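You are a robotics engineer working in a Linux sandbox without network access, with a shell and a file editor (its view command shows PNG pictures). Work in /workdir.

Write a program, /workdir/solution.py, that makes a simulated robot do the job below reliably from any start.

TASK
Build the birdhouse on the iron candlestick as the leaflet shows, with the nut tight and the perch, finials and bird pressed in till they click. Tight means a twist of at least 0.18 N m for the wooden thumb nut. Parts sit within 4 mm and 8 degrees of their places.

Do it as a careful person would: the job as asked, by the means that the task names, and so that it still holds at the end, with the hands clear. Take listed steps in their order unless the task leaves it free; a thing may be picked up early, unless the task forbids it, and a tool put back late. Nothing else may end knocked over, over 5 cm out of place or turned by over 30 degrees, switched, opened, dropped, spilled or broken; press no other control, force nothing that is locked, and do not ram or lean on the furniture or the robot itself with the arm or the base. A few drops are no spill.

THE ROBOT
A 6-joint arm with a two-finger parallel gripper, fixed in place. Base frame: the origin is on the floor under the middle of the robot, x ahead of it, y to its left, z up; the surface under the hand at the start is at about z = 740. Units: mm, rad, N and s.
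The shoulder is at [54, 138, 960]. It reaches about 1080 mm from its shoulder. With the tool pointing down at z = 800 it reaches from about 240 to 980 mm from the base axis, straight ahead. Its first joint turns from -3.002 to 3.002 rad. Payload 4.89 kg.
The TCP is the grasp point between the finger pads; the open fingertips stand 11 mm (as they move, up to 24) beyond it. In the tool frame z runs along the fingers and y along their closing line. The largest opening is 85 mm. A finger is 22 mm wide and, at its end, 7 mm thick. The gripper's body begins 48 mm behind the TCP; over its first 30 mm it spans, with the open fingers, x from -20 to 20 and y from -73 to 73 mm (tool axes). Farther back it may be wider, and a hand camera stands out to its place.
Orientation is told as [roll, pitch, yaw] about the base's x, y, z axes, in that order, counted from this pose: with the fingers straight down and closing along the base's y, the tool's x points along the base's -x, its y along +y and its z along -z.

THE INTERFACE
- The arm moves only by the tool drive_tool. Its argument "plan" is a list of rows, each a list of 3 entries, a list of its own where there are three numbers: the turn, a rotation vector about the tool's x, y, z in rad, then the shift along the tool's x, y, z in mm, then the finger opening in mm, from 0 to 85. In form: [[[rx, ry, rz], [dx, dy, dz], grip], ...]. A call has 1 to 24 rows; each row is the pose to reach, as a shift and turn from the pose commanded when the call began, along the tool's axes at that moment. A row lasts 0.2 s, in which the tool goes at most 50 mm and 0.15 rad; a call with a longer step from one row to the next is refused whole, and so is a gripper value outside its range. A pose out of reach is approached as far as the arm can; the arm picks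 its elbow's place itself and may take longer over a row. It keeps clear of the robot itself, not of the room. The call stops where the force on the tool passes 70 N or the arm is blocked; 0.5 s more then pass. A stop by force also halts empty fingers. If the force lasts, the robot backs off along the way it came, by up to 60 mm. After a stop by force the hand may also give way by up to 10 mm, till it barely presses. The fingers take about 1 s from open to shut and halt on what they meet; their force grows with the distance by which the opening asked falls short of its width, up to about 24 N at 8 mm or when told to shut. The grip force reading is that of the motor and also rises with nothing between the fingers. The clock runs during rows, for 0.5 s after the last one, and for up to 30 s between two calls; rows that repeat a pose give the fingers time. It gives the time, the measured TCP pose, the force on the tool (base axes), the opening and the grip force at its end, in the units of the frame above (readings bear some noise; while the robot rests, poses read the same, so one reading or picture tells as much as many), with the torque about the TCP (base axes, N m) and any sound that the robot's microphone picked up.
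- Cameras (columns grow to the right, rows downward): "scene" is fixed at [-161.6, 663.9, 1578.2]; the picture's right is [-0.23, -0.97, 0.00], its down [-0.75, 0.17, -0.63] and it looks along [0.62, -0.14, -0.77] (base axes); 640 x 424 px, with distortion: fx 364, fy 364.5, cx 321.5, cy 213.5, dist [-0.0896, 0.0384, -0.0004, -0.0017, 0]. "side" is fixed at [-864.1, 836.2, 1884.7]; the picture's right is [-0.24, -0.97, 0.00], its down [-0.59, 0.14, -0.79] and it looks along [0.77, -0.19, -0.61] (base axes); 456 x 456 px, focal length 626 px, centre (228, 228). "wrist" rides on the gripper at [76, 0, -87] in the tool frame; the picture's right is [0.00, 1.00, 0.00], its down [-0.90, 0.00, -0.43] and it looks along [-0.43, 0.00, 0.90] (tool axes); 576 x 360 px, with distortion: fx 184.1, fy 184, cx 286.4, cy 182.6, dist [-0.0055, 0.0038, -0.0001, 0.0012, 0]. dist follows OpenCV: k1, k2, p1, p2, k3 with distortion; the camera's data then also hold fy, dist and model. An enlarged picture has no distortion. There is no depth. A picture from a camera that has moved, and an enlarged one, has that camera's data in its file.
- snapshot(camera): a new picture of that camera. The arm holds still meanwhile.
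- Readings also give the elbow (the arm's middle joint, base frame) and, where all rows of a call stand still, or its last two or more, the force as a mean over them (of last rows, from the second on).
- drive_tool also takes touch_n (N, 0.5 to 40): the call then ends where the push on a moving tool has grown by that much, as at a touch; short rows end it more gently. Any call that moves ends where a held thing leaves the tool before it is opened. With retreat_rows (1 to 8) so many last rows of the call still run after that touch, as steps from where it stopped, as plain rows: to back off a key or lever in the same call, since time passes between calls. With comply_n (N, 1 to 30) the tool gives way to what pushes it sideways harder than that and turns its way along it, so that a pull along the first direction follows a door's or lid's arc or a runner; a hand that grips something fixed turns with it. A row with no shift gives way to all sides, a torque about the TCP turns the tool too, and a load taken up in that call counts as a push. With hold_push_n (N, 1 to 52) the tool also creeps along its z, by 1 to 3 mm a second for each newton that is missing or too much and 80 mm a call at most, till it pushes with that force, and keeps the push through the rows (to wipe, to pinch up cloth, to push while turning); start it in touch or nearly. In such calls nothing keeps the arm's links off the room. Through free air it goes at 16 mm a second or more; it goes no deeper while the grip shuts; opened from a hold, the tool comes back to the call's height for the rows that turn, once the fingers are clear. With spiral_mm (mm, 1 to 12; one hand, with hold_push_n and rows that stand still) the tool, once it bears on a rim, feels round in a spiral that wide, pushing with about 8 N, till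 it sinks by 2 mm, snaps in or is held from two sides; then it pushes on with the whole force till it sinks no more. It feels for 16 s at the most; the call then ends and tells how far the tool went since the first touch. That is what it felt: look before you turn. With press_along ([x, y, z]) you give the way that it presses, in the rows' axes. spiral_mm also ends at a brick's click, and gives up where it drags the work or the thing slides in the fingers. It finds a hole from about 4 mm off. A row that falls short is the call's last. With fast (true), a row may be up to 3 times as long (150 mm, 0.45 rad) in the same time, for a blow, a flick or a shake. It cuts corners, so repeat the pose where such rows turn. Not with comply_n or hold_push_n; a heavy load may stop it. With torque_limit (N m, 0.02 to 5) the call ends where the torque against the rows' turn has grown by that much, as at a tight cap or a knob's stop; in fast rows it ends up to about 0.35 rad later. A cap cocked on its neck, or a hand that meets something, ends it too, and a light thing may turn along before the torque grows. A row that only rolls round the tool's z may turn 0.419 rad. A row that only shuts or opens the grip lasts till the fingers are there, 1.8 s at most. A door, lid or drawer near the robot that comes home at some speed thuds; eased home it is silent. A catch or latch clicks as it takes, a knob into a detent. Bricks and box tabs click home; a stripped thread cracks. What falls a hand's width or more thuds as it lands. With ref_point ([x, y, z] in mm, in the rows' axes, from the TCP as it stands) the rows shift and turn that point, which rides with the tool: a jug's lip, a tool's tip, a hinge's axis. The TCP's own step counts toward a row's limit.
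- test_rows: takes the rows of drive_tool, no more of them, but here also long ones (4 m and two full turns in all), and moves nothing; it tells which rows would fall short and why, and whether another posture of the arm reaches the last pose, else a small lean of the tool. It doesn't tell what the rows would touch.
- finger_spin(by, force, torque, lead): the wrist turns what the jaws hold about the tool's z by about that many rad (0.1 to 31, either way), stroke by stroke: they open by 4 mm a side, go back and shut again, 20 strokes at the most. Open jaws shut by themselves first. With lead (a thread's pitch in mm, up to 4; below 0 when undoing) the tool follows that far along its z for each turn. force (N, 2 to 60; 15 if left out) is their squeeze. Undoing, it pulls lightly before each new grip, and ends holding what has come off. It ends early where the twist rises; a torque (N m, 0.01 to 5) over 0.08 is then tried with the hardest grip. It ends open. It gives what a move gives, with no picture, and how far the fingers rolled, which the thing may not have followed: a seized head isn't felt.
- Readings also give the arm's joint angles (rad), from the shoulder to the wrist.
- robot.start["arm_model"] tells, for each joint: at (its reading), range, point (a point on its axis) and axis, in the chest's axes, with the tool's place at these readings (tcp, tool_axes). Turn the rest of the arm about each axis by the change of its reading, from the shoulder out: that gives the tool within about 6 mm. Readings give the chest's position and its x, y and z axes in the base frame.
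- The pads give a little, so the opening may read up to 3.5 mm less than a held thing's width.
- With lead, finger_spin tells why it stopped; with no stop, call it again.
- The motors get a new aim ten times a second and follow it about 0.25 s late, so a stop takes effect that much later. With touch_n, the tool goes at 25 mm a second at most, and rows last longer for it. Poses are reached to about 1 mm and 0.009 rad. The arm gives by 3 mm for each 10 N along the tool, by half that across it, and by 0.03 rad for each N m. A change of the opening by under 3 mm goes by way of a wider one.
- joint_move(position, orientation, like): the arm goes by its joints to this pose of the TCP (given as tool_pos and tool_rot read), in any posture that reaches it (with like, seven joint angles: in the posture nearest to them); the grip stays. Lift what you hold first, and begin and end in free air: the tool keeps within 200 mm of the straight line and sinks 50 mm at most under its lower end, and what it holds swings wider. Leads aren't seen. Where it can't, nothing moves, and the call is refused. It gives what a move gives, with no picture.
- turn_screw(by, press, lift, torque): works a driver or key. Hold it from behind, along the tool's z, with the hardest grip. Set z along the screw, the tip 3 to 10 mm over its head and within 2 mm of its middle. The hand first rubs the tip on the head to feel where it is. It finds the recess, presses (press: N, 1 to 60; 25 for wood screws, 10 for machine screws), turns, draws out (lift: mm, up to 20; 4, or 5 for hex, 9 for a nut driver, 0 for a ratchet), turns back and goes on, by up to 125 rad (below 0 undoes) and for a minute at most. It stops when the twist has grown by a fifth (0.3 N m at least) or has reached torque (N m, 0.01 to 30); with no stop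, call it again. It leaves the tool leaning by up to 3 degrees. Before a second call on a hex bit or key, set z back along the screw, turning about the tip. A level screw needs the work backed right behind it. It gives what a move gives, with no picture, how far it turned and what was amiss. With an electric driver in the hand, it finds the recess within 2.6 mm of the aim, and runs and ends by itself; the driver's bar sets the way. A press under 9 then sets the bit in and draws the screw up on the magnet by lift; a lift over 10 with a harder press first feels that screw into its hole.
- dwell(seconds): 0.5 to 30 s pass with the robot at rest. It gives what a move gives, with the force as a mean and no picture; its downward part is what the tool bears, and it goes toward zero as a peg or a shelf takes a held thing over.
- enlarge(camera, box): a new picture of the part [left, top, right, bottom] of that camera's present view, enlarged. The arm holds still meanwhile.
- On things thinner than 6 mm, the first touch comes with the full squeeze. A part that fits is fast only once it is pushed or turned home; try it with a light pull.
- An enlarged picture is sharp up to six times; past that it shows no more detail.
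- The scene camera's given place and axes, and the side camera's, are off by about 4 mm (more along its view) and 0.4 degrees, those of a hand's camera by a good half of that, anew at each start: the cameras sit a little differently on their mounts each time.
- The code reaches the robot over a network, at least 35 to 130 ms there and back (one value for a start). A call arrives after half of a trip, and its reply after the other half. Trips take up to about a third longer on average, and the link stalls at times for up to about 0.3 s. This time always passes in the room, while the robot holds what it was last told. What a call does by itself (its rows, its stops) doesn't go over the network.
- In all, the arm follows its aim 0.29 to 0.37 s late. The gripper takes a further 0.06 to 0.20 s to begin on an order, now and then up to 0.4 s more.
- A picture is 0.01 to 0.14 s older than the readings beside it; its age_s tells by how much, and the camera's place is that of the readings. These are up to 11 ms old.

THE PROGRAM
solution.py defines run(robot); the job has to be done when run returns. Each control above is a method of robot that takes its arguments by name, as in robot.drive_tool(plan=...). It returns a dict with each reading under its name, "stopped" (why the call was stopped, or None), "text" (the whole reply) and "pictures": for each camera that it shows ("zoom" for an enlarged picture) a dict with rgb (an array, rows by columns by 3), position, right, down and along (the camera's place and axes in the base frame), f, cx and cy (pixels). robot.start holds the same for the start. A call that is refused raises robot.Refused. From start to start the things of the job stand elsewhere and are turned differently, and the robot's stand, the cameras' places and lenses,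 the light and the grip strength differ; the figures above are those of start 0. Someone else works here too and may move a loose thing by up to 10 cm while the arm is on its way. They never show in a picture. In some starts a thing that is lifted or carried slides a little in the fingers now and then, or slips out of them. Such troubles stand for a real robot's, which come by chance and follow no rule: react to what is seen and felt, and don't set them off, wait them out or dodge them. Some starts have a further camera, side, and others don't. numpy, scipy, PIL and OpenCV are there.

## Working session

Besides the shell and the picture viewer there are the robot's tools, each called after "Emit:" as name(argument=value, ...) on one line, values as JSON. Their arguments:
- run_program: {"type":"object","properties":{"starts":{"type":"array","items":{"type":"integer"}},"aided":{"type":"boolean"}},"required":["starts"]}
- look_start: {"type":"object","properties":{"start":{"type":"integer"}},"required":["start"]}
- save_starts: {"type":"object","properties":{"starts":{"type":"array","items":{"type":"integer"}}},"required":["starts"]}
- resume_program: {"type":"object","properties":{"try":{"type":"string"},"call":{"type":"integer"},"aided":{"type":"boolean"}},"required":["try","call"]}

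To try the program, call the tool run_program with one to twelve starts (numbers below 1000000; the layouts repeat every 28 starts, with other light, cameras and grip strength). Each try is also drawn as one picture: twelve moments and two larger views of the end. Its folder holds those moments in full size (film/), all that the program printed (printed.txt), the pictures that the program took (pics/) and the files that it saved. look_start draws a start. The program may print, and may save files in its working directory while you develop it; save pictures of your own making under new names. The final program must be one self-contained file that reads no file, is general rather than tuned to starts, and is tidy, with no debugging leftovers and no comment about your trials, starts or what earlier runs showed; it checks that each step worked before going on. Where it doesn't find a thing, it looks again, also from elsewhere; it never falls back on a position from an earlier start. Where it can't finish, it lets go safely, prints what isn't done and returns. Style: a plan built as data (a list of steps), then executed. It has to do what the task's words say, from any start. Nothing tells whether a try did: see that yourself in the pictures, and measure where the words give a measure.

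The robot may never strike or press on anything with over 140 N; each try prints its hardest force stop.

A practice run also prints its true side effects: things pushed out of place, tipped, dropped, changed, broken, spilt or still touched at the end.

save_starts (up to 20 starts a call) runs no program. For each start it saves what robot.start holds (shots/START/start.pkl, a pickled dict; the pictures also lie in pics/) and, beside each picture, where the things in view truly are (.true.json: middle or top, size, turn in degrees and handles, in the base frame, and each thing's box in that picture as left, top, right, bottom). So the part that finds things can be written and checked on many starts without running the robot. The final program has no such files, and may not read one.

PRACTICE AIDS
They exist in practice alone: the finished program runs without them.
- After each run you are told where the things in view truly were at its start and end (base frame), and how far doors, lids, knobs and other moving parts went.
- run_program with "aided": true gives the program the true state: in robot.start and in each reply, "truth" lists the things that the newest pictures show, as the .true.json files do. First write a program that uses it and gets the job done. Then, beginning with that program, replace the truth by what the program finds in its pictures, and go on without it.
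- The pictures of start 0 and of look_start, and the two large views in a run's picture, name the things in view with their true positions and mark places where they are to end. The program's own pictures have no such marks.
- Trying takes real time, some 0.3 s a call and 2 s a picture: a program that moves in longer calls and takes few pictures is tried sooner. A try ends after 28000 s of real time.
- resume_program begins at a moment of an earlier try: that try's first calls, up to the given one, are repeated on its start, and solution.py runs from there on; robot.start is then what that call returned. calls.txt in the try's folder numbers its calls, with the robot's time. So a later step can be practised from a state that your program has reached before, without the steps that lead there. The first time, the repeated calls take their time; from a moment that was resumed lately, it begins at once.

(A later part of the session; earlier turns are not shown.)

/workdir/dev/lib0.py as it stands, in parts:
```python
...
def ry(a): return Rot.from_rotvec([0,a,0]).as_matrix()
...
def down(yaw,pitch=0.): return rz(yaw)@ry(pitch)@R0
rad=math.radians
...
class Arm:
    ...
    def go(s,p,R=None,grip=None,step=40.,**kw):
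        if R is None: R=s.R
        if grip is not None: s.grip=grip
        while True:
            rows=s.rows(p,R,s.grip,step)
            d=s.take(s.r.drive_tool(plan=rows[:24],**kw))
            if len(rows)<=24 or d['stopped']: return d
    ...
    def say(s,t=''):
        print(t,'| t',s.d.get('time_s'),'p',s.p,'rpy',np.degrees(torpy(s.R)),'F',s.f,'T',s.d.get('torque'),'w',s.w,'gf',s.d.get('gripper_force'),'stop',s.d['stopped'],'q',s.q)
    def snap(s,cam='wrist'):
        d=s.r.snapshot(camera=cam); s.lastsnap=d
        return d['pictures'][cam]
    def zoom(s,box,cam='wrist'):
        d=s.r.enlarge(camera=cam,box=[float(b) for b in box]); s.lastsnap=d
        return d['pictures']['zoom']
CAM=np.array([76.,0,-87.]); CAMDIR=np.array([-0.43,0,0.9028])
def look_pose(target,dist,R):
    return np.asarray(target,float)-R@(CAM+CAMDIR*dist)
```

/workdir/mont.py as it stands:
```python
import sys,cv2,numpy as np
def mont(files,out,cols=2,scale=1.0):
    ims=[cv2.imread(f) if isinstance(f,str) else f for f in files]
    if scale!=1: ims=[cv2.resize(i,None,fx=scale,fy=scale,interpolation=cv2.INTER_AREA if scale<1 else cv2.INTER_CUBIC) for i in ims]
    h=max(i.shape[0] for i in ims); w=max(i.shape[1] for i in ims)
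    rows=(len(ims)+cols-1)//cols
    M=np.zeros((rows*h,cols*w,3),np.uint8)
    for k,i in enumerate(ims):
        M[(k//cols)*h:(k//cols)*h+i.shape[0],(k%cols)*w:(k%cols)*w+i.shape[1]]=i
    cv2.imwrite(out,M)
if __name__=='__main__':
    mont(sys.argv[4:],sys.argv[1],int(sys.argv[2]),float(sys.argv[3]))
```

View /tmp/m.png

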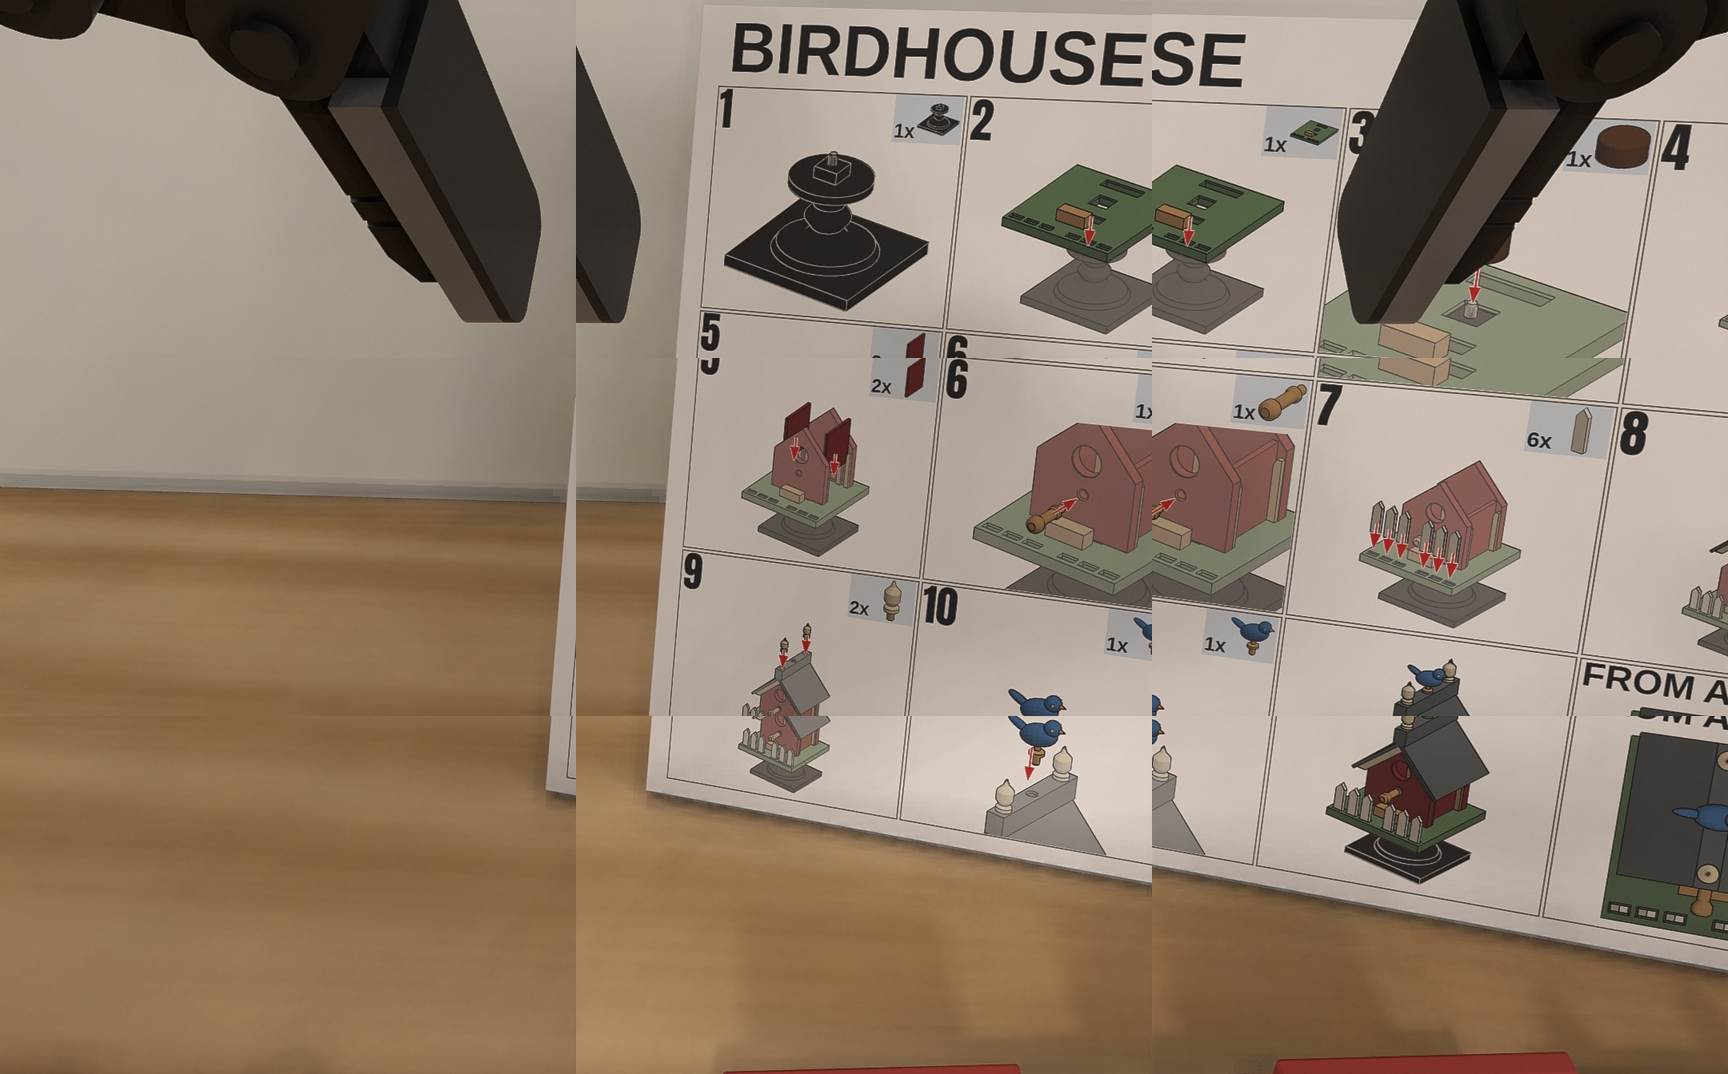

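```bash
cd /workdir; cat > dev/e1.py <<'E'
def run(robot):
    a=Arm(robot)
    R=down(rad(42),rad(-42))
    p=look_pose([820,575,885],290,R)
    print(p)
    a.go([p[0],p[1],1100],R); a.say()
    a.go(p,R); a.say()
    a.snap()
    for y in (55,105,155):
        for x in (175,245,315):
            a.zoom([x,y,x+96,y+60])
E
cat dev/lib0.py dev/e1.py > solution.py
```

```text
(no output)
```

Emit:
run_program(starts=[0])

```text
start 0: the program ran to its end; ended at 5 s after 12 calls; force stops 0; side effects: none; picture: runs/005_start0/film.png
truly, at the start (base frame, mm): iron candlestick middle [453.0, 491.0, 787.0], turned -29.0 degrees; birdhouse floor middle [267.0, 565.0, 753.0], turned -39.0 degrees; plain back gable middle [273.0, 825.0, 815.0], turned -49.0 degrees; front gable middle [367.0, 716.0, 816.0], turned -49.0 degrees; side wall middle [606.0, 518.0, 784.0], turned -41.0 degrees; side wall middle [688.0, 448.0, 784.0], turned -41.0 degrees; birdhouse roof middle [501.0, 308.0, 786.0], turned -132.0 degrees; fence picket middle [688.0, 313.0, 773.0], turned -42.0 degrees; fence picket middle [722.0, 350.0, 773.0], turned -42.0 degrees; fence picket middle [756.0, 387.0, 773.0], turned -42.0 degrees; fence picket middle [724.0, 281.0, 773.0], turned -42.0 degrees; fence picket middle [757.0, 317.0, 773.0], turned -42.0 degrees; fence picket middle [791.0, 354.0, 773.0], turned -42.0 degrees; wooden thumb nut middle [498.0, 632.0, 749.0], turned -141.0 degrees; pine perch middle [103.0, 710.0, 777.0], turned -72.0 degrees; ridge finial middle [179.0, 735.0, 774.0], turned -72.0 degrees
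truly, at the end (base frame, mm): iron candlestick middle [453.0, 491.0, 787.0], turned -29.0 degrees; birdhouse floor middle [267.0, 565.0, 753.0], turned -39.0 degrees; plain back gable middle [273.0, 825.0, 815.0], turned -49.0 degrees; front gable middle [367.0, 716.0, 816.0], turned -49.0 degrees; side wall middle [606.0, 518.0, 784.0], turned -41.0 degrees; side wall middle [688.0, 448.0, 784.0], turned -41.0 degrees; birdhouse roof middle [501.0, 308.0, 786.0], turned -132.0 degrees; fence picket middle [688.0, 313.0, 773.0], turned -42.0 degrees; fence picket middle [722.0, 350.0, 773.0], turned -42.0 degrees; fence picket middle [756.0, 387.0, 773.0], turned -42.0 degrees; fence picket middle [724.0, 281.0, 773.0], turned -42.0 degrees; fence picket middle [757.0, 317.0, 773.0], turned -42.0 degrees; fence picket middle [791.0, 354.0, 773.0], turned -42.0 degrees; wooden thumb nut middle [498.0, 632.0, 749.0], turned -141.0 degrees; pine perch middle [103.0, 710.0, 777.0], turned -72.0 degrees; ridge finial middle [179.0, 735.0, 774.0], turned -72.0 degrees
[706.18 472.51 982.32]
 | t 2.8 p [ 705.4  472.6 1100. ] rpy [  0.29 -41.6   41.6 ] F [-0.1 -0.2  1. ] T [-0.02, 0.02, 0.0] w 85.4 gf 0.0 stop None q [ 0.4   0.43  0.    1.47  2.6   1.35 -0.25]
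 | t 4.1 p [708.1 473.1 981.4] rpy [ -0.4  -42.4   42.51] F [ 0.9  0.2 -0.6] T [0.03, 0.02, 0.0] w 85.4 gf 0.0 stop None q [ 0.39  0.57  0.    1.61  2.89  1.35 -0.26]
```

```bash
cd /workdir; P=runs/005_start0/pics; python3 mont.py /tmp/m.png 3 1 $P/*_zoom.png ; python3 -c "
import cv2
cv2.imwrite('/tmp/m.png',cv2.imread('/tmp/m.png')[::-1,::-1])"
```

```text
(no output)
```

View /tmp/m.png

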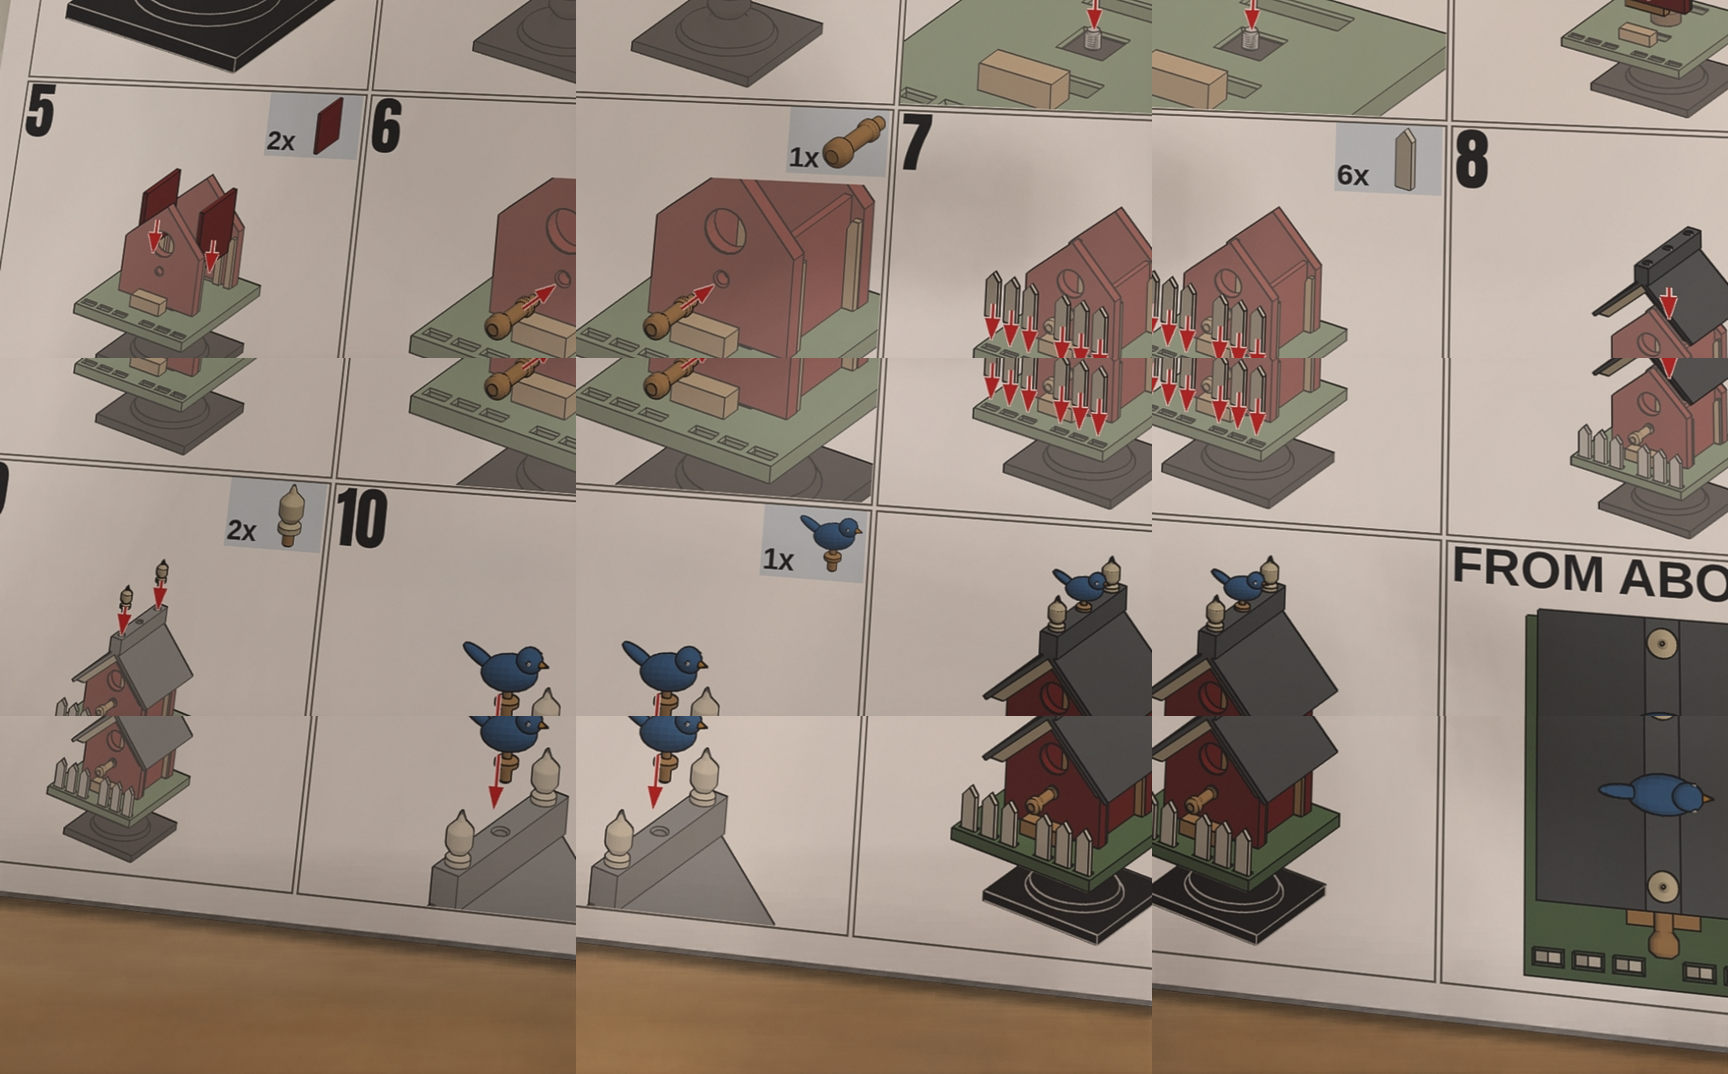

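```bash
cd /workdir; cat >> dev/lib0.py <<'E'
def project(pic,P,dist=True):
    P=np.asarray(P,float); M=np.array([pic['right'],pic['down'],pic['along']],float)
    c=(P-np.array(pic['position'],float))@M.T
    x=c[...,0]/c[...,2]; y=c[...,1]/c[...,2]
    if dist and 'dist' in pic:
        k1,k2,p1,p2,k3=pic['dist']; r2=x*x+y*y; s=1+k1*r2+k2*r2*r2+k3*r2**3
        x,y=x*s+2*p1*x*y+p2*(r2+2*x*x), y*s+p1*(r2+2*y*y)+2*p2*x*y
    return np.stack([pic['f']*x+pic['cx'],pic.get('fy',pic['f'])*y+pic['cy']],-1)
def zoom_at(a,P,size):
    c=a.R.T@(np.asarray(P,float)-a.p)-CAM
    z=c@CAMDIR; u=286.4+184*c[1]/z; v=182.6+184*(c@[-0.9028,0,-0.43])/z
    h=max(30,184*size/z/2); w=h*1.6
    u=np.clip(u,w,576-w); v=np.clip(v,h,360-h)
    return a.zoom([u-w,v-h,u+w,v+h])
def truth(d,name): return [t for t in d['truth'] if t['name']==name]
E
cat > dev/e1.py <<'E'
def run(robot):
    a=Arm(robot); out={}
    def view(name,P,size,yaw,pitch,dist,off=0):
        R=down(rad(yaw),rad(pitch))
        dirn=ry(rad(off))@CAMDIR
        p=np.asarray(P,float)-R@(CAM+dirn*dist)
        a.go([a.p[0],a.p[1],max(a.p[2],980)])
        a.go([p[0],p[1],max(p[2],980)],R); a.go(p,R); a.go(p,R); a.say(name)
        out[name]=zoom_at(a,P,size)
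        print([ (t['name'],t['centre']) for t in a.lastsnap.get('truth',[])])
    R=down(rad(42),rad(-42))
    p=look_pose([835,585,950],290,R)
    a.go([p[0],p[1],1100],R); a.go(p,R)
    for x in (175,245,315): a.zoom([x,115,x+96,175])
    view('pick_top',[740,335,780],130,48,0,230,25)
    view('pick_side',[740,335,780],100,48,-20,230,10)
    view('roof_top',[501,308,800],150,48,0,230,25)
    view('roof_end',[501,308,790],130,-42,-35,280,0)
    view('wall',[606,518,790],110,48,-25,250,10)
    view('cand_top',[453,491,820],130,61,0,200,25)
    view('cand_side',[453,491,815],80,61,-30,230,0)
    view('nut',[498,632,750],50,61,0,240,20)
    view('floor_top',[267,565,753],190,51,0,230,25)
    view('gable_f',[367,716,815],160,41,-25,260,10)
    view('gable_top',[320,770,830],170,41,0,240,25)
    view('gable_back',[320,770,810],190,-139+360,-10,260,0)
    view('gable_end',[367,716,830],140,131,-10,240,0)
    view('tray_top',[165,700,780],130,18,0,220,25)
    view('tray_side',[165,700,780],100,108,-35,240,0)
    pickle.dump(out,open('survey.pkl','wb'))
E
cat dev/lib0.py dev/e1.py > solution.py
```

```text
(no output)
```

Emit:
run_program(starts=[0], aided=true)

```text
start 0: the program ran to its end; ended at 92 s after 81 calls; force stops 0; side effects: none; picture: runs/006_start0/film.png
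truly, at the start (base frame, mm): iron candlestick middle [453.0, 491.0, 787.0], turned -29.0 degrees; birdhouse floor middle [267.0, 565.0, 753.0], turned -39.0 degrees; plain back gable middle [273.0, 825.0, 815.0], turned -49.0 degrees; front gable middle [367.0, 716.0, 816.0], turned -49.0 degrees; side wall middle [606.0, 518.0, 784.0], turned -41.0 degrees; side wall middle [688.0, 448.0, 784.0], turned -41.0 degrees; birdhouse roof middle [501.0, 308.0, 786.0], turned -132.0 degrees; fence picket middle [688.0, 313.0, 773.0], turned -42.0 degrees; fence picket middle [722.0, 350.0, 773.0], turned -42.0 degrees; fence picket middle [756.0, 387.0, 773.0], turned -42.0 degrees; fence picket middle [724.0, 281.0, 773.0], turned -42.0 degrees; fence picket middle [757.0, 317.0, 773.0], turned -42.0 degrees; fence picket middle [791.0, 354.0, 773.0], turned -42.0 degrees; wooden thumb nut middle [498.0, 632.0, 749.0], turned -141.0 degrees; pine perch middle [103.0, 710.0, 777.0], turned -72.0 degrees; ridge finial middle [179.0, 735.0, 774.0], turned -72.0 degrees
truly, at the end (base frame, mm): iron candlestick middle [453.0, 491.0, 787.0], turned -29.0 degrees; birdhouse floor middle [267.0, 565.0, 753.0], turned -39.0 degrees; plain back gable middle [273.0, 825.0, 815.0], turned -49.0 degrees; front gable middle [367.0, 716.0, 816.0], turned -49.0 degrees; side wall middle [606.0, 518.0, 784.0], turned -41.0 degrees; side wall middle [688.0, 448.0, 784.0], turned -41.0 degrees; birdhouse roof middle [501.0, 308.0, 786.0], turned -132.0 degrees; fence picket middle [688.0, 313.0, 773.0], turned -42.0 degrees; fence picket middle [722.0, 350.0, 773.0], turned -42.0 degrees; fence picket middle [756.0, 387.0, 773.0], turned -42.0 degrees; fence picket middle [724.0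, 281.0, 773.0], turned -42.0 degrees; fence picket middle [757.0, 317.0, 773.0], turned -42.0 degrees; fence picket middle [791.0, 354.0, 773.0], turned -42.0 degrees; wooden thumb nut middle [498.0, 632.0, 749.0], turned -141.0 degrees; pine perch middle [103.0, 710.0, 777.0], turned -72.0 degrees; ridge finial middle [179.0, 735.0, 774.0], turned -72.0 degrees
8.0 p [399.5 679.8 953. ] rpy [ -0.23 -10.2  130.81] F [ 0.1  0.5 -0.2] T [0.0, -0.03, 0.01] w 85.4 gf 0.0 stop None q [ 0.87  0.65  0.    1.22  1.89  1.4  -1.41]
[('iron candlestick', [453.0, 491.0, 787.0]), ('birdhouse floor', [267.0, 565.0, 753.0]), ('plain back gable', [273.0, 825.0, 815.0]), ('front gable', [367.0, 716.0, 816.0]), ('side wall', [606.0, 518.0, 784.0]), ('side wall', [688.0, 448.0, 784.0]), ('birdhouse roof', [501.0, 308.0, 786.0]), ('fence picket', [688.0, 313.0, 773.0]), ('fence picket', [722.0, 350.0, 773.0]), ('fence picket', [756.0, 387.0, 773.0]), ('fence picket', [724.0, 281.0, 773.0]), ('fence picket', [757.0, 317.0, 773.0]), ('fence picket', [791.0, 354.0, 773.0]), ('wooden thumb nut', [498.0, 632.0, 749.0]), ('pine perch', [103.0, 710.0, 777.0]), ('ridge finial', [179.0, 735.0, 774.0])]
tray_top | t 85.1 p [235.9 721.9 913.7] rpy [ 0.06  0.11 17.7 ] F [ 0.6 -0.1  0.9] T [0.0, 0.0, 0.03] w 85.4 gf 0.2 stop None q [1.15 0.67 0.   1.26 1.93 1.57 0.84]
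[('iron candlestick', [453.0, 491.0, 787.0]), ('birdhouse floor', [267.0, 565.0, 753.0]), ('plain back gable', [273.0, 825.0, 815.0]), ('front gable', [367.0, 716.0, 816.0]), ('side wall', [606.0, 518.0, 784.0]), ('side wall', [688.0, 448.0, 784.0]), ('birdhouse roof', [501.0, 308.0, 786.0]), ('fence picket', [688.0, 313.0, 773.0]), ('fence picket', [722.0, 350.0, 773.0]), ('fence picket', [756.0, 387.0, 773.0]), ('fence picket', [724.0, 281.0, 773.0]), ('fence picket', [757.0, 317.0, 773.0]), ('fence picket', [791.0, 354.0, 773.0]), ('wooden thumb nut', [498.0, 632.0, 749.0]), ('pine perch', [103.0, 710.0, 777.0]), ('ridge finial', [179.0, 735.0, 774.0])]
tray_side | t 92.0 p [195.8 608.6 869.6] rpy [  0.29 -35.01 108.  ] F [-0.1  0.   0. ] T [0.0, -0.01, 0.0] w 85.4 gf 0.2 stop None q [ 0.94  0.41  0.    2.11  2.91  1.08 -0.85]
[('iron candlestick', [453.0, 491.0, 787.0]), ('birdhouse floor', [267.0, 565.0, 753.0]), ('plain back gable', [273.0, 825.0, 815.0]), ('front gable', [367.0, 716.0, 816.0]), ('side wall', [606.0, 518.0, 784.0]), ('side wall', [688.0, 448.0, 784.0]), ('birdhouse roof', [501.0, 308.0, 786.0]), ('fence picket', [688.0, 313.0, 773.0]), ('fence picket', [722.0, 350.0, 773.0]), ('fence picket', [756.0, 387.0, 773.0]), ('fence picket', [724.0, 281.0, 773.0]), ('fence picket', [757.0, 317.0, 773.0]), ('fence picket', [791.0, 354.0, 773.0]), ('wooden thumb nut', [498.0, 632.0, 749.0]), ('pine perch', [103.0, 710.0, 777.0]), ('ridge finial', [179.0, 735.0, 774.0])]
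```

```bash
cd /workdir; ls runs/006_start0 runs/006_start0/pics | head -40; grep '|' runs/006_start0/printed.txt | cut -c1-200; P=runs/006_start0/pics; F=($P/*_zoom.png); python3 mont.py /tmp/m.png 3 1 ${F[@]:0:9} ; python3 mont.py /tmp/m2.png 3 1 ${F[@]:9:9}; python3 -c "
import cv2
cv2.imwrite('/tmp/m.png',cv2.imread('/tmp/m.png')[::-1,::-1]);cv2.imwrite('/tmp/m2.png',cv2.imread('/tmp/m2.png')[::-1,::-1])"
```

```text
runs/006_start0:
calls.txt
film
film.png
pics
printed.txt
solution.py
survey.pkl

runs/006_start0/pics:
000_scene.json
000_scene.png
000_side.json
000_side.png
000_wrist.json
000_wrist.png
003_zoom.json
003_zoom.png
004_zoom.json
004_zoom.png
005_zoom.json
005_zoom.png
011_zoom.json
011_zoom.png
017_zoom.json
017_zoom.png
023_zoom.json
023_zoom.png
029_zoom.json
029_zoom.png
035_zoom.json
035_zoom.png
041_zoom.json
041_zoom.png
047_zoom.json
047_zoom.png
053_zoom.json
053_zoom.png
059_zoom.json
059_zoom.png
pick_top | t 9.1 p [788.5 390.1 922.6] rpy [-0.23 -0.06 47.9 ] F [-0.6  0.4 -0.6] T [0.01, -0.02, -0.03] w 85.4 gf 0.0 stop None q [ 0.33  0.88  0.    0.85  1.74  1.57 -0.51]
pick_side | t 13.8 p [718.3 311.1 911.7] rpy [ -0.11 -19.88  48.01] F [ 0.4 -0.6  0.2] T [0.02, -0.02, 0.0] w 85.4 gf 0.1 stop None q [ 0.19  0.53  0.    1.62  2.43  1.36 -0.62]
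roof_top | t 18.7 p [550.8 364.1 941.6] rpy [ 0.17  0.   47.9 ] F [ 0.2 -0.2 -0.1] T [-0.01, -0.02, -0.04] w 85.4 gf 0.0 stop None q [ 0.41  0.35  0.    1.68  2.03  1.57 -0.42]
roof_end | t 25.2 p [402.8 396.1 899.5] rpy [ -0.52 -34.66 -41.77] F [0.  0.2 0. ] T [-0.05, 0.02, 0.02] w 85.4 gf 0.1 stop None q [0.86 0.33 0.   1.97 2.27 2.18 1.61]
wall | t 32.1 p [567.6 475.9 932.5] rpy [  0.   -25.1   47.78] F [-0.3  0.3 -0.2] T [-0.03, 0.0, 0.02] w 85.4 gf 0.1 stop None q [ 0.51  0.42  0.    1.8   2.64  1.44 -0.29]
cand_top | t 37.2 p [489.5 556.  933. ] rpy [ 0.   -0.11 61.08] F [ 0.  -0.7  0.3] T [0.02, -0.03, 0.02] w 85.4 gf 0.1 stop None q [ 0.72  0.56  0.    1.39  1.95  1.57 -0.35]
cand_side | t 42.0 p [413.9 422.2 908.4] rpy [  0.17 -29.91  61.08] F [-0.6  0.3 -0.4] T [0.01, 0.01, -0.05] w 85.4 gf 0.2 stop None q [ 0.5   0.18  0.    2.28  2.91  1.3  -0.5 ]
nut | t 47.5 p [523.8 678.7 902. ] rpy [-0.11  0.17 61.02] F [-0.3  0.8  0.2] T [-0.01, -0.02, 0.0] w 85.4 gf 0.0 stop None q [ 0.81  0.89  0.    0.9   1.79  1.57 -0.26]
floor_top | t 53.0 p [313.9 622.4 896.2] rpy [-0.06 -0.4  51.28] F [-0.3  0.8  0. ] T [-0.02, -0.03, 0.04] w 85.4 gf 0.0 stop None q [0.98 0.53 0.   1.55 2.08 1.57 0.09]
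gable_f | t 57.9 p [319.7 674.6 965.6] rpy [  0.29 -25.21  40.91] F [-0.5 -0.3  0.5] T [-0.03, -0.02, -0.02] w 85.4 gf 0.1 stop None q [1.06 0.46 0.   1.64 2.51 1.71 0.32]
gable_top | t 62.6 p [375.  818.9 983. ] rpy [-0.4  -0.17 40.91] F [ 1.  -0.9 -0.3] T [0.0, 0.04, -0.01] w 85.4 gf 0.1 stop None q [1.05 1.13 0.   0.23 1.36 1.58 0.34]
gable_back | t 69.6 p [368.8 808.3 972.9] rpy [ -3.5   -3.9  -34.43] F [-0.6  0.4  0. ] T [0.0, 0.01, 0.05] w 85.4 gf 0.1 stop None q [1.07 1.2  0.   0.09 1.23 1.63 1.67]
gable_end | t 78.0 p [399.5 679.8 953. ] rpy [ -0.23 -10.2  130.81] F [ 0.1  0.5 -0.2] T [0.0, -0.03, 0.01] w 85.4 gf 0.0 stop None q [ 0.87  0.65  0.    1.22  1.89  1.4  -1.41]
tray_top | t 85.1 p [235.9 721.9 913.7] rpy [ 0.06  0.11 17.7 ] F [ 0.6 -0.1  0.9] T [0.0, 0.0, 0.03] w 85.4 gf 0.2 stop None q [1.15 0.67 0.   1.26 1.93 1.57 0.84]
tray_side | t 92.0 p [195.8 608.6 869.6] rpy [  0.29 -35.01 108.  ] F [-0.1  0.   0. ] T [0.0, -0.01, 0.0] w 85.4 gf 0.2 stop None q [ 0.94  0.41  0.    2.11  2.91  1.08 -0.85]
```

View /tmp/m.png

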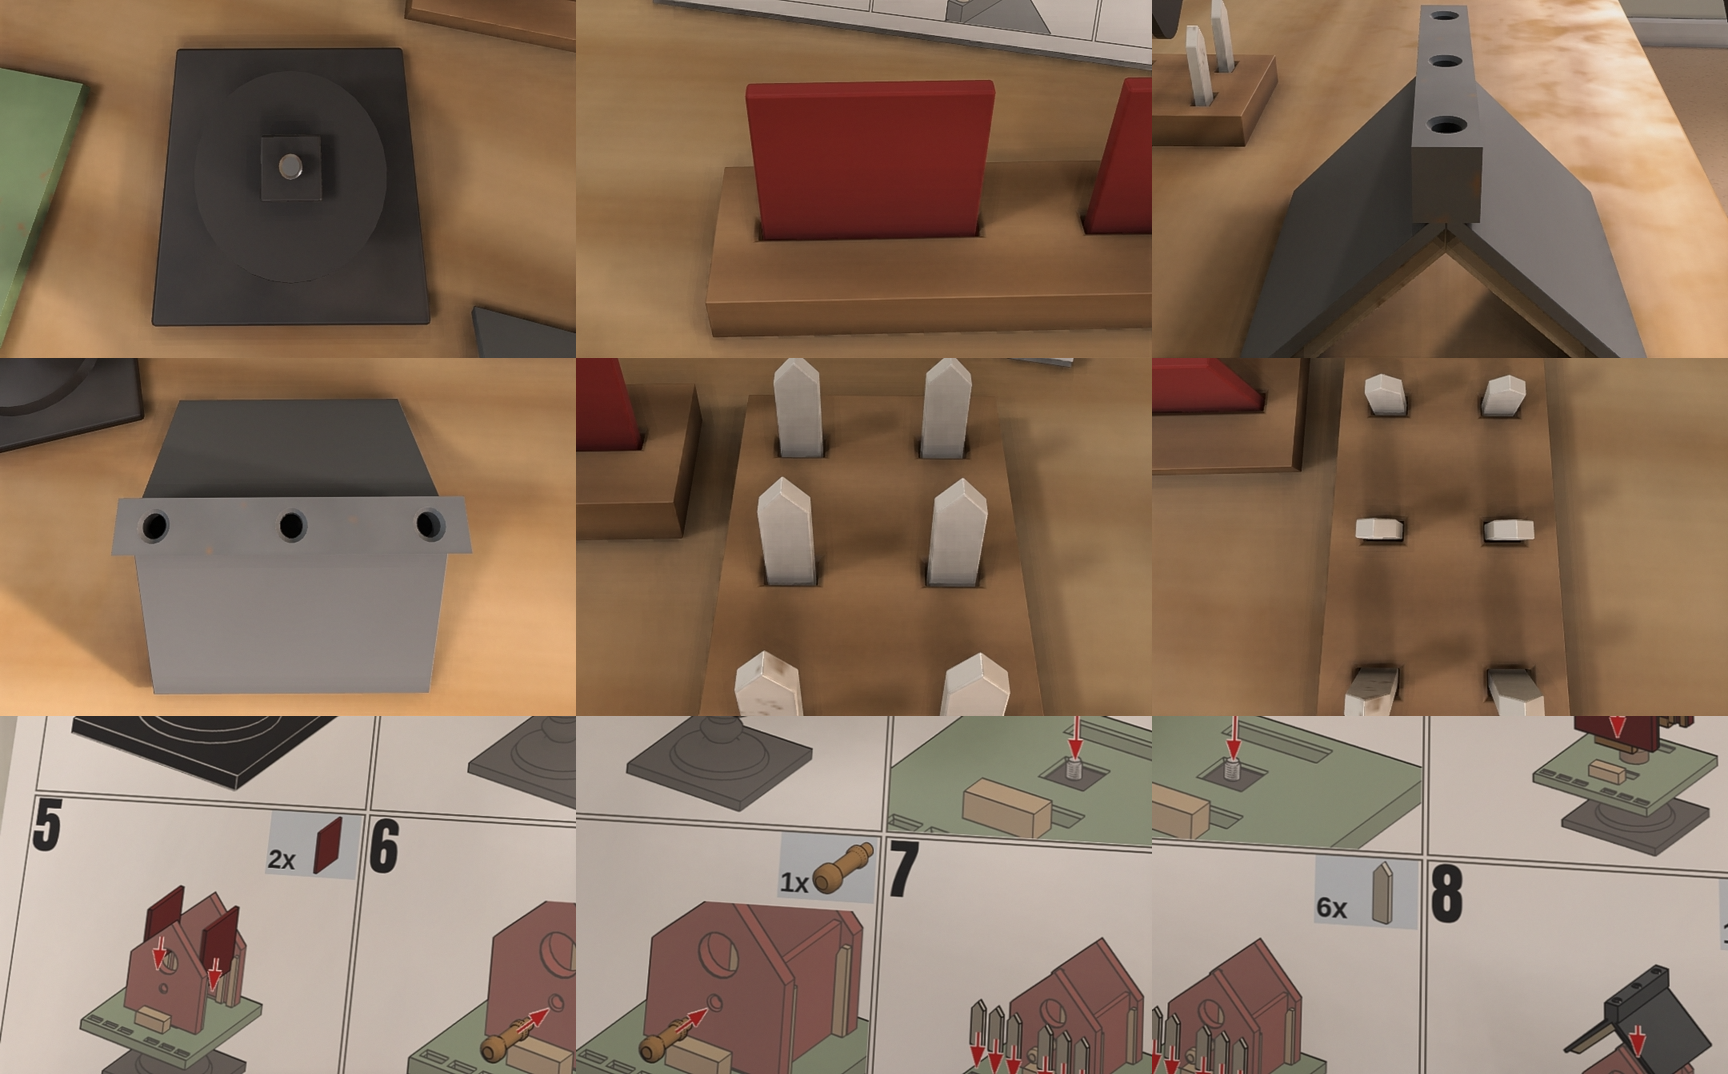

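View /tmp/m2.png

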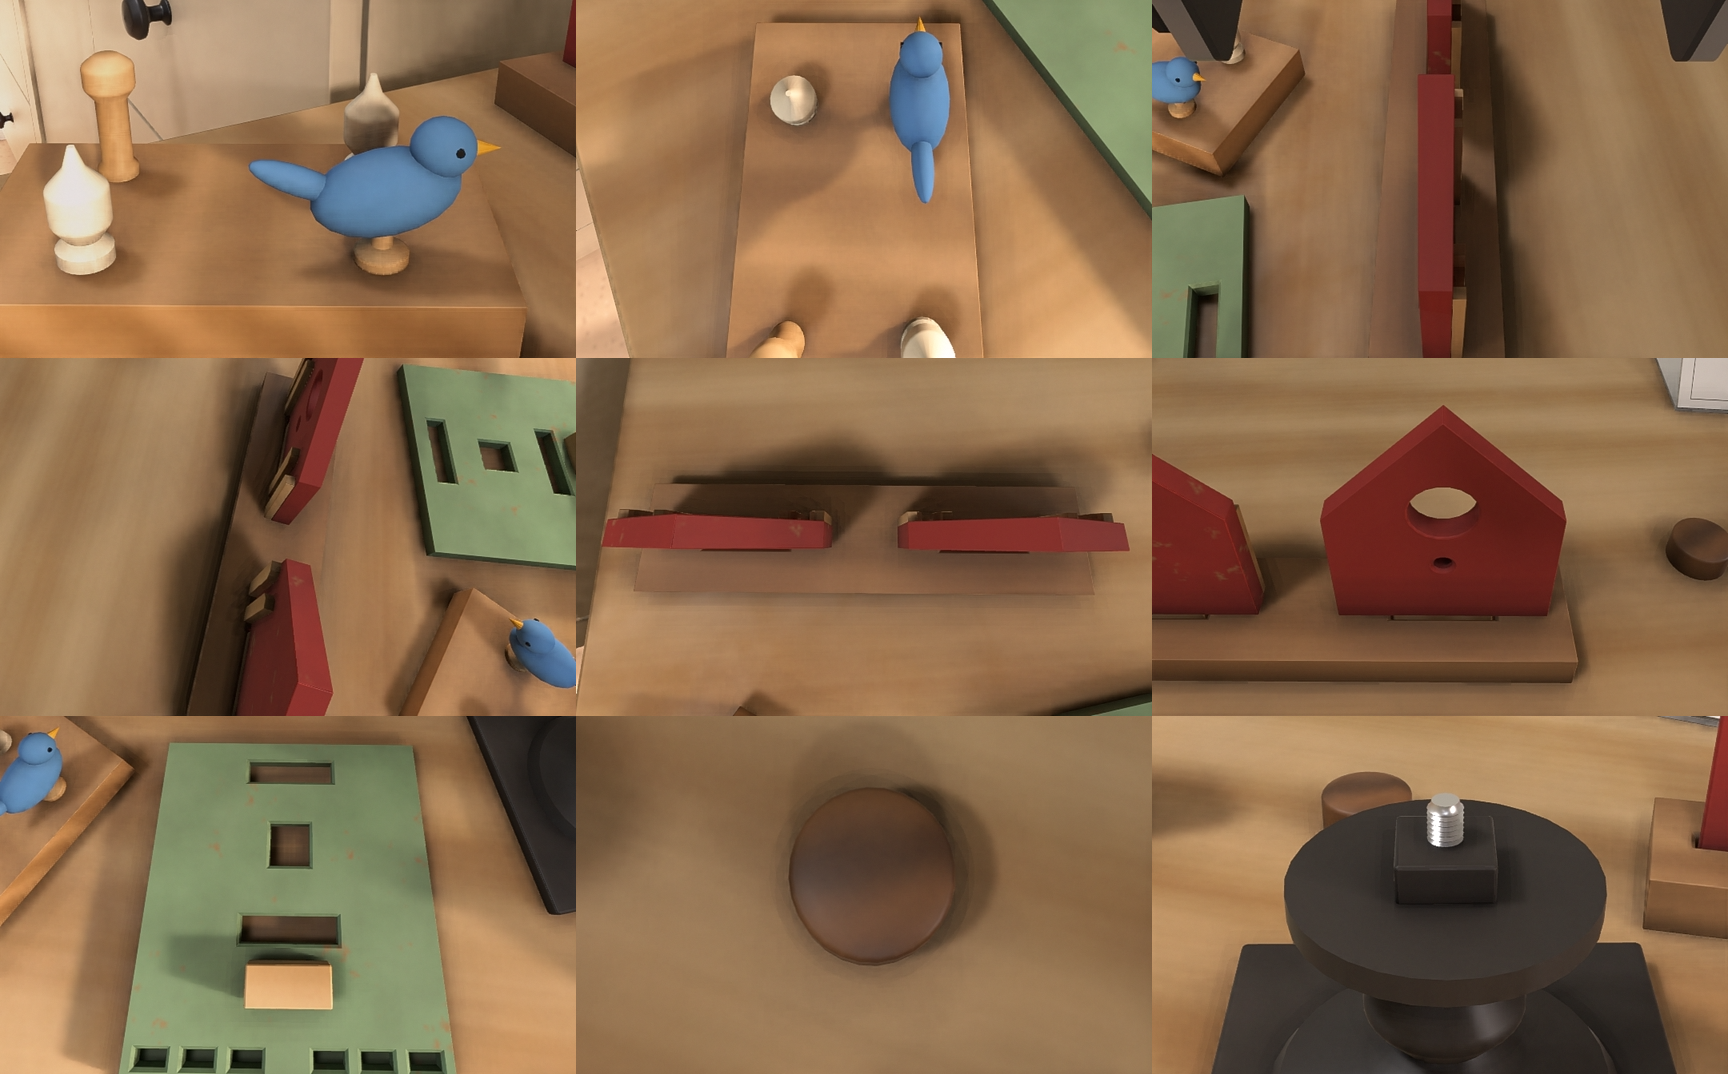

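```bash
cd /workdir; python3 - <<'E'
import json,glob,pickle,numpy as np
for s in range(14):
    seen={}
    for f in glob.glob(f'shots/{s}/pics/*.true.json'):
        for t in json.load(open(f))['things']:
            seen[(t['name'],tuple(t['centre']))]=t
    d=pickle.load(open(f'shots/{s}/start.pkl','rb'))
    print('---',s,d['tool_pos'],d['chest position'],d['arm_model']['point'][0],list(d['pictures']),d['pictures']['scene']['position'],d['pictures']['wrist']['f'],d['pictures']['wrist']['rgb'].shape)
    o=''
    npk=0
    for k in sorted(seen): 
        t=seen[k]; c=t['centre']; r=np.hypot(c[0]-60,c[1]); az=np.degrees(np.arctan2(c[1],c[0]-60))
        if 'picket' in k[0]:
            npk+=1
            if npk not in (1,6): continue
        o+=f"{k[0].split()[-1] if 'gable' not in k[0] else k[0].split()[-2]}:r{r:.0f} a{az:.0f} y{t['yaw']:.0f}; "
    print(o)
E
python3 mont.py /tmp/m.png 3 0.9 shots/{2,3,4,5,6,7,8,9,10,11,12,13}/pics/000_scene.png
```

```text
--- 0 [538.0, 156.8, 1035.1] [-0.0, -0.2, 959.8] [60.0, 0.0, 0.0] ['scene', 'wrist', 'side'] [-161.6  663.9 1578.2] 184.1 (360, 576, 3)
floor:r602 a70 y-39; roof:r538 a35 y-132; picket:r702 a26 y-42; picket:r812 a26 y-42; front:r779 a67 y-49; candlestick:r629 a51 y-29; perch:r711 a87 y-72; back:r852 a76 y-49; finial:r745 a81 y-72; wall:r753 a43 y-41; wall:r771 a36 y-41; nut:r769 a55 y-141; 
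--- 1 [573.6, 289.0, 1107.2] [-0.1, 0.0, 960.0] [60.0, 0.0, 0.0] ['scene', 'wrist', 'side'] [ -45.5  486.4 1683.4] 184.1 (360, 576, 3)
floor:r691 a65 y142; roof:r720 a33 y34; picket:r669 a21 y-53; picket:r779 a20 y-53; front:r986 a60 y-29; candlestick:r852 a50 y-165; perch:r837 a78 y-54; back:r995 a68 y-29; finial:r898 a75 y-54; wall:r904 a36 y-32; wall:r950 a30 y-32; nut:r618 a49 y-168; 
--- 2 [227.0, 400.3, 1075.7] [0.0, -0.1, 960.1] [60.0, 0.0, 0.0] ['scene', 'wrist', 'side'] [ 576.6 -187.1 1578.8] 184.1 (360, 576, 3)
floor:r694 a62 y31; roof:r637 a30 y144; picket:r647 a15 y-23; picket:r748 a18 y-23; front:r876 a58 y-42; candlestick:r808 a45 y-56; perch:r759 a77 y-31; back:r911 a67 y-42; finial:r836 a75 y-31; wall:r845 a33 y-44; wall:r875 a26 y-44; nut:r643 a49 y-117; 
--- 3 [278.4, 521.7, 1096.1] [0.0, 0.1, 960.2] [60.0, 0.0, 0.0] ['scene', 'wrist', 'side'] [ 562.1  -10.5 1642.6] 184.1 (360, 576, 3)
floor:r665 a74 y-53; roof:r605 a40 y-154; picket:r586 a26 y-40; picket:r697 a26 y-40; front:r979 a63 y-20; candlestick:r746 a57 y-134; perch:r851 a83 y-38; back:r972 a72 y-20; finial:r920 a80 y-38; wall:r815 a43 y-54; wall:r807 a36 y-54; nut:r513 a55 y-8; 
--- 4 [183.4, 444.4, 1090.4] [0.1, -0.1, 959.9] [60.0, 0.0, 0.0] ['scene', 'wrist', 'side'] [ 796.1 -127.3 1509.5] 184.1 (360, 576, 3)
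floor:r671 a71 y135; roof:r662 a36 y-9; picket:r672 a25 y-47; picket:r782 a24 y-47; front:r856 a67 y-41; candlestick:r784 a52 y-58; perch:r769 a87 y-65; back:r911 a76 y-41; finial:r810 a82 y-65; wall:r814 a40 y-36; wall:r846 a33 y-36; nut:r506 a37 y6; 
--- 5 [-26.6, 572.6, 1101.1] [0.1, 0.1, 959.9] [60.0, 0.0, 0.0] ['scene', 'wrist', 'side'] [ 718.3 -530.2 1567.5] 184.1 (360, 576, 3)
floor:r809 a71 y-140; roof:r737 a45 y133; picket:r647 a33 y-54; picket:r751 a30 y-54; front:r929 a64 y-44; candlestick:r787 a58 y-45; perch:r876 a87 y-76; back:r983 a72 y-44; finial:r904 a82 y-76; wall:r904 a49 y-39; wall:r915 a43 y-39; nut:r720 a80 y51; 
--- 6 [179.3, 446.0, 1011.7] [0.1, 0.1, 960.0] [60.0, 0.0, 0.0] ['scene', 'wrist', 'side'] [ 771.7   18.6 1685.5] 184.1 (360, 576, 3)
floor:r695 a61 y-52; roof:r760 a31 y52; picket:r720 a18 y-37; picket:r831 a19 y-37; front:r1031 a49 y-20; candlestick:r724 a44 y-166; perch:r832 a71 y-38; back:r989 a57 y-20; finial:r908 a69 y-38; wall:r900 a37 y-50; wall:r913 a30 y-50; nut:r657 a27 y-145; 
--- 7 [518.8, 212.4, 1022.0] [0.1, 0.0, 960.0] [60.0, 0.0, 0.0] ['scene', 'wrist', 'side'] [-617.6  888.6 1615.6] 184.1 (360, 576, 3)
floor:r809 a68 y-137; roof:r753 a41 y-128; picket:r702 a29 y-36; picket:r813 a29 y-36; front:r992 a65 y-36; candlestick:r665 a56 y19; perch:r852 a80 y-32; back:r1029 a73 y-36; finial:r926 a78 y-32; wall:r898 a44 y-45; wall:r906 a37 y-45; nut:r755 a82 y-42; 
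--- 8 [435.4, 461.0, 1089.8] [0.0, -0.0, 960.1] [60.0, 0.0, 0.0] ['scene', 'wrist', 'side'] [-138.   617.4 1571.1] 184.1 (360, 576, 3)
floor:r735 a66 y139; roof:r749 a38 y-125; picket:r712 a24 y-36; picket:r822 a25 y-36; front:r930 a65 y-49; candlestick:r883 a51 y127; perch:r799 a82 y-29; back:r998 a72 y-49; finial:r874 a80 y-29; wall:r927 a38 y-58; wall:r921 a32 y-58; nut:r617 a39 y-119; 
--- 9 [479.5, 194.2, 1081.6] [0.1, -0.1, 960.0] [60.0, 0.0, 0.0] ['scene', 'wrist', 'side'] [-341.8  716.  1365.9] 184.1 (360, 576, 3)
floor:r702 a74 y-56; roof:r664 a40 y-10; picket:r691 a26 y-37; picket:r801 a26 y-37; front:r963 a68 y-46; candlestick:r858 a57 y84; perch:r835 a84 y-42; back:r1028 a75 y-46; finial:r900 a81 y-42; wall:r856 a45 y-29; wall:r890 a39 y-29; nut:r606 a54 y129; 
--- 10 [391.6, 413.6, 1040.4] [0.0, 0.1, 960.3] [60.0, 0.0, 0.0] ['scene', 'wrist', 'side'] [ 819.3 -157.7 1438.8] 184.1 (360, 576, 3)
floor:r657 a64 y-63; roof:r586 a35 y-45; picket:r603 a20 y-42; picket:r714 a20 y-42; front:r949 a61 y-26; candlestick:r825 a49 y-76; perch:r719 a80 y-40; back:r952 a70 y-26; finial:r790 a77 y-40; wall:r896 a38 y-46; wall:r911 a32 y-46; nut:r674 a46 y120; 
--- 11 [51.7, 442.1, 1072.3] [-0.1, 0.1, 959.9] [60.0, 0.0, 0.0] ['scene', 'wrist', 'side'] [-179.6  539.7 1644.5] 184.1 (360, 576, 3)
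floor:r719 a71 y-67; roof:r594 a36 y-127; picket:r633 a16 y-8; picket:r720 a22 y-8; front:r883 a67 y-52; candlestick:r762 a51 y125; perch:r803 a85 y-47; back:r962 a74 y-52; finial:r864 a81 y-47; wall:r841 a38 y-52; wall:r849 a31 y-52; nut:r610 a60 y29; 
--- 12 [558.8, 38.4, 1024.0] [0.0, -0.1, 960.1] [60.0, 0.0, 0.0] ['scene', 'wrist', 'side'] [-480.1  782.8 1791.9] 184.1 (360, 576, 3)
floor:r619 a68 y76; roof:r634 a35 y167; picket:r681 a18 y-16; picket:r778 a22 y-16; front:r877 a64 y-33; candlestick:r810 a51 y-145; perch:r765 a84 y-55; back:r904 a73 y-33; finial:r819 a80 y-55; wall:r807 a39 y-40; wall:r833 a32 y-40; nut:r615 a47 y-74; 
--- 13 [477.2, -3.2, 998.4] [-0.0, -0.1, 960.1] [60.0, 0.0, 0.0] ['scene', 'wrist', 'side'] [ 600.5 -466.7 1803.6] 184.1 (360, 576, 3)
floor:r726 a67 y-136; roof:r614 a34 y121; picket:r706 a22 y-47; picket:r816 a22 y-47; front:r914 a62 y-55; candlestick:r838 a51 y-174; perch:r851 a80 y-70; back:r987 a69 y-55; finial:r893 a76 y-70; wall:r894 a38 y-51; wall:r901 a32 y-51; nut:r659 a79 y-73; 
```

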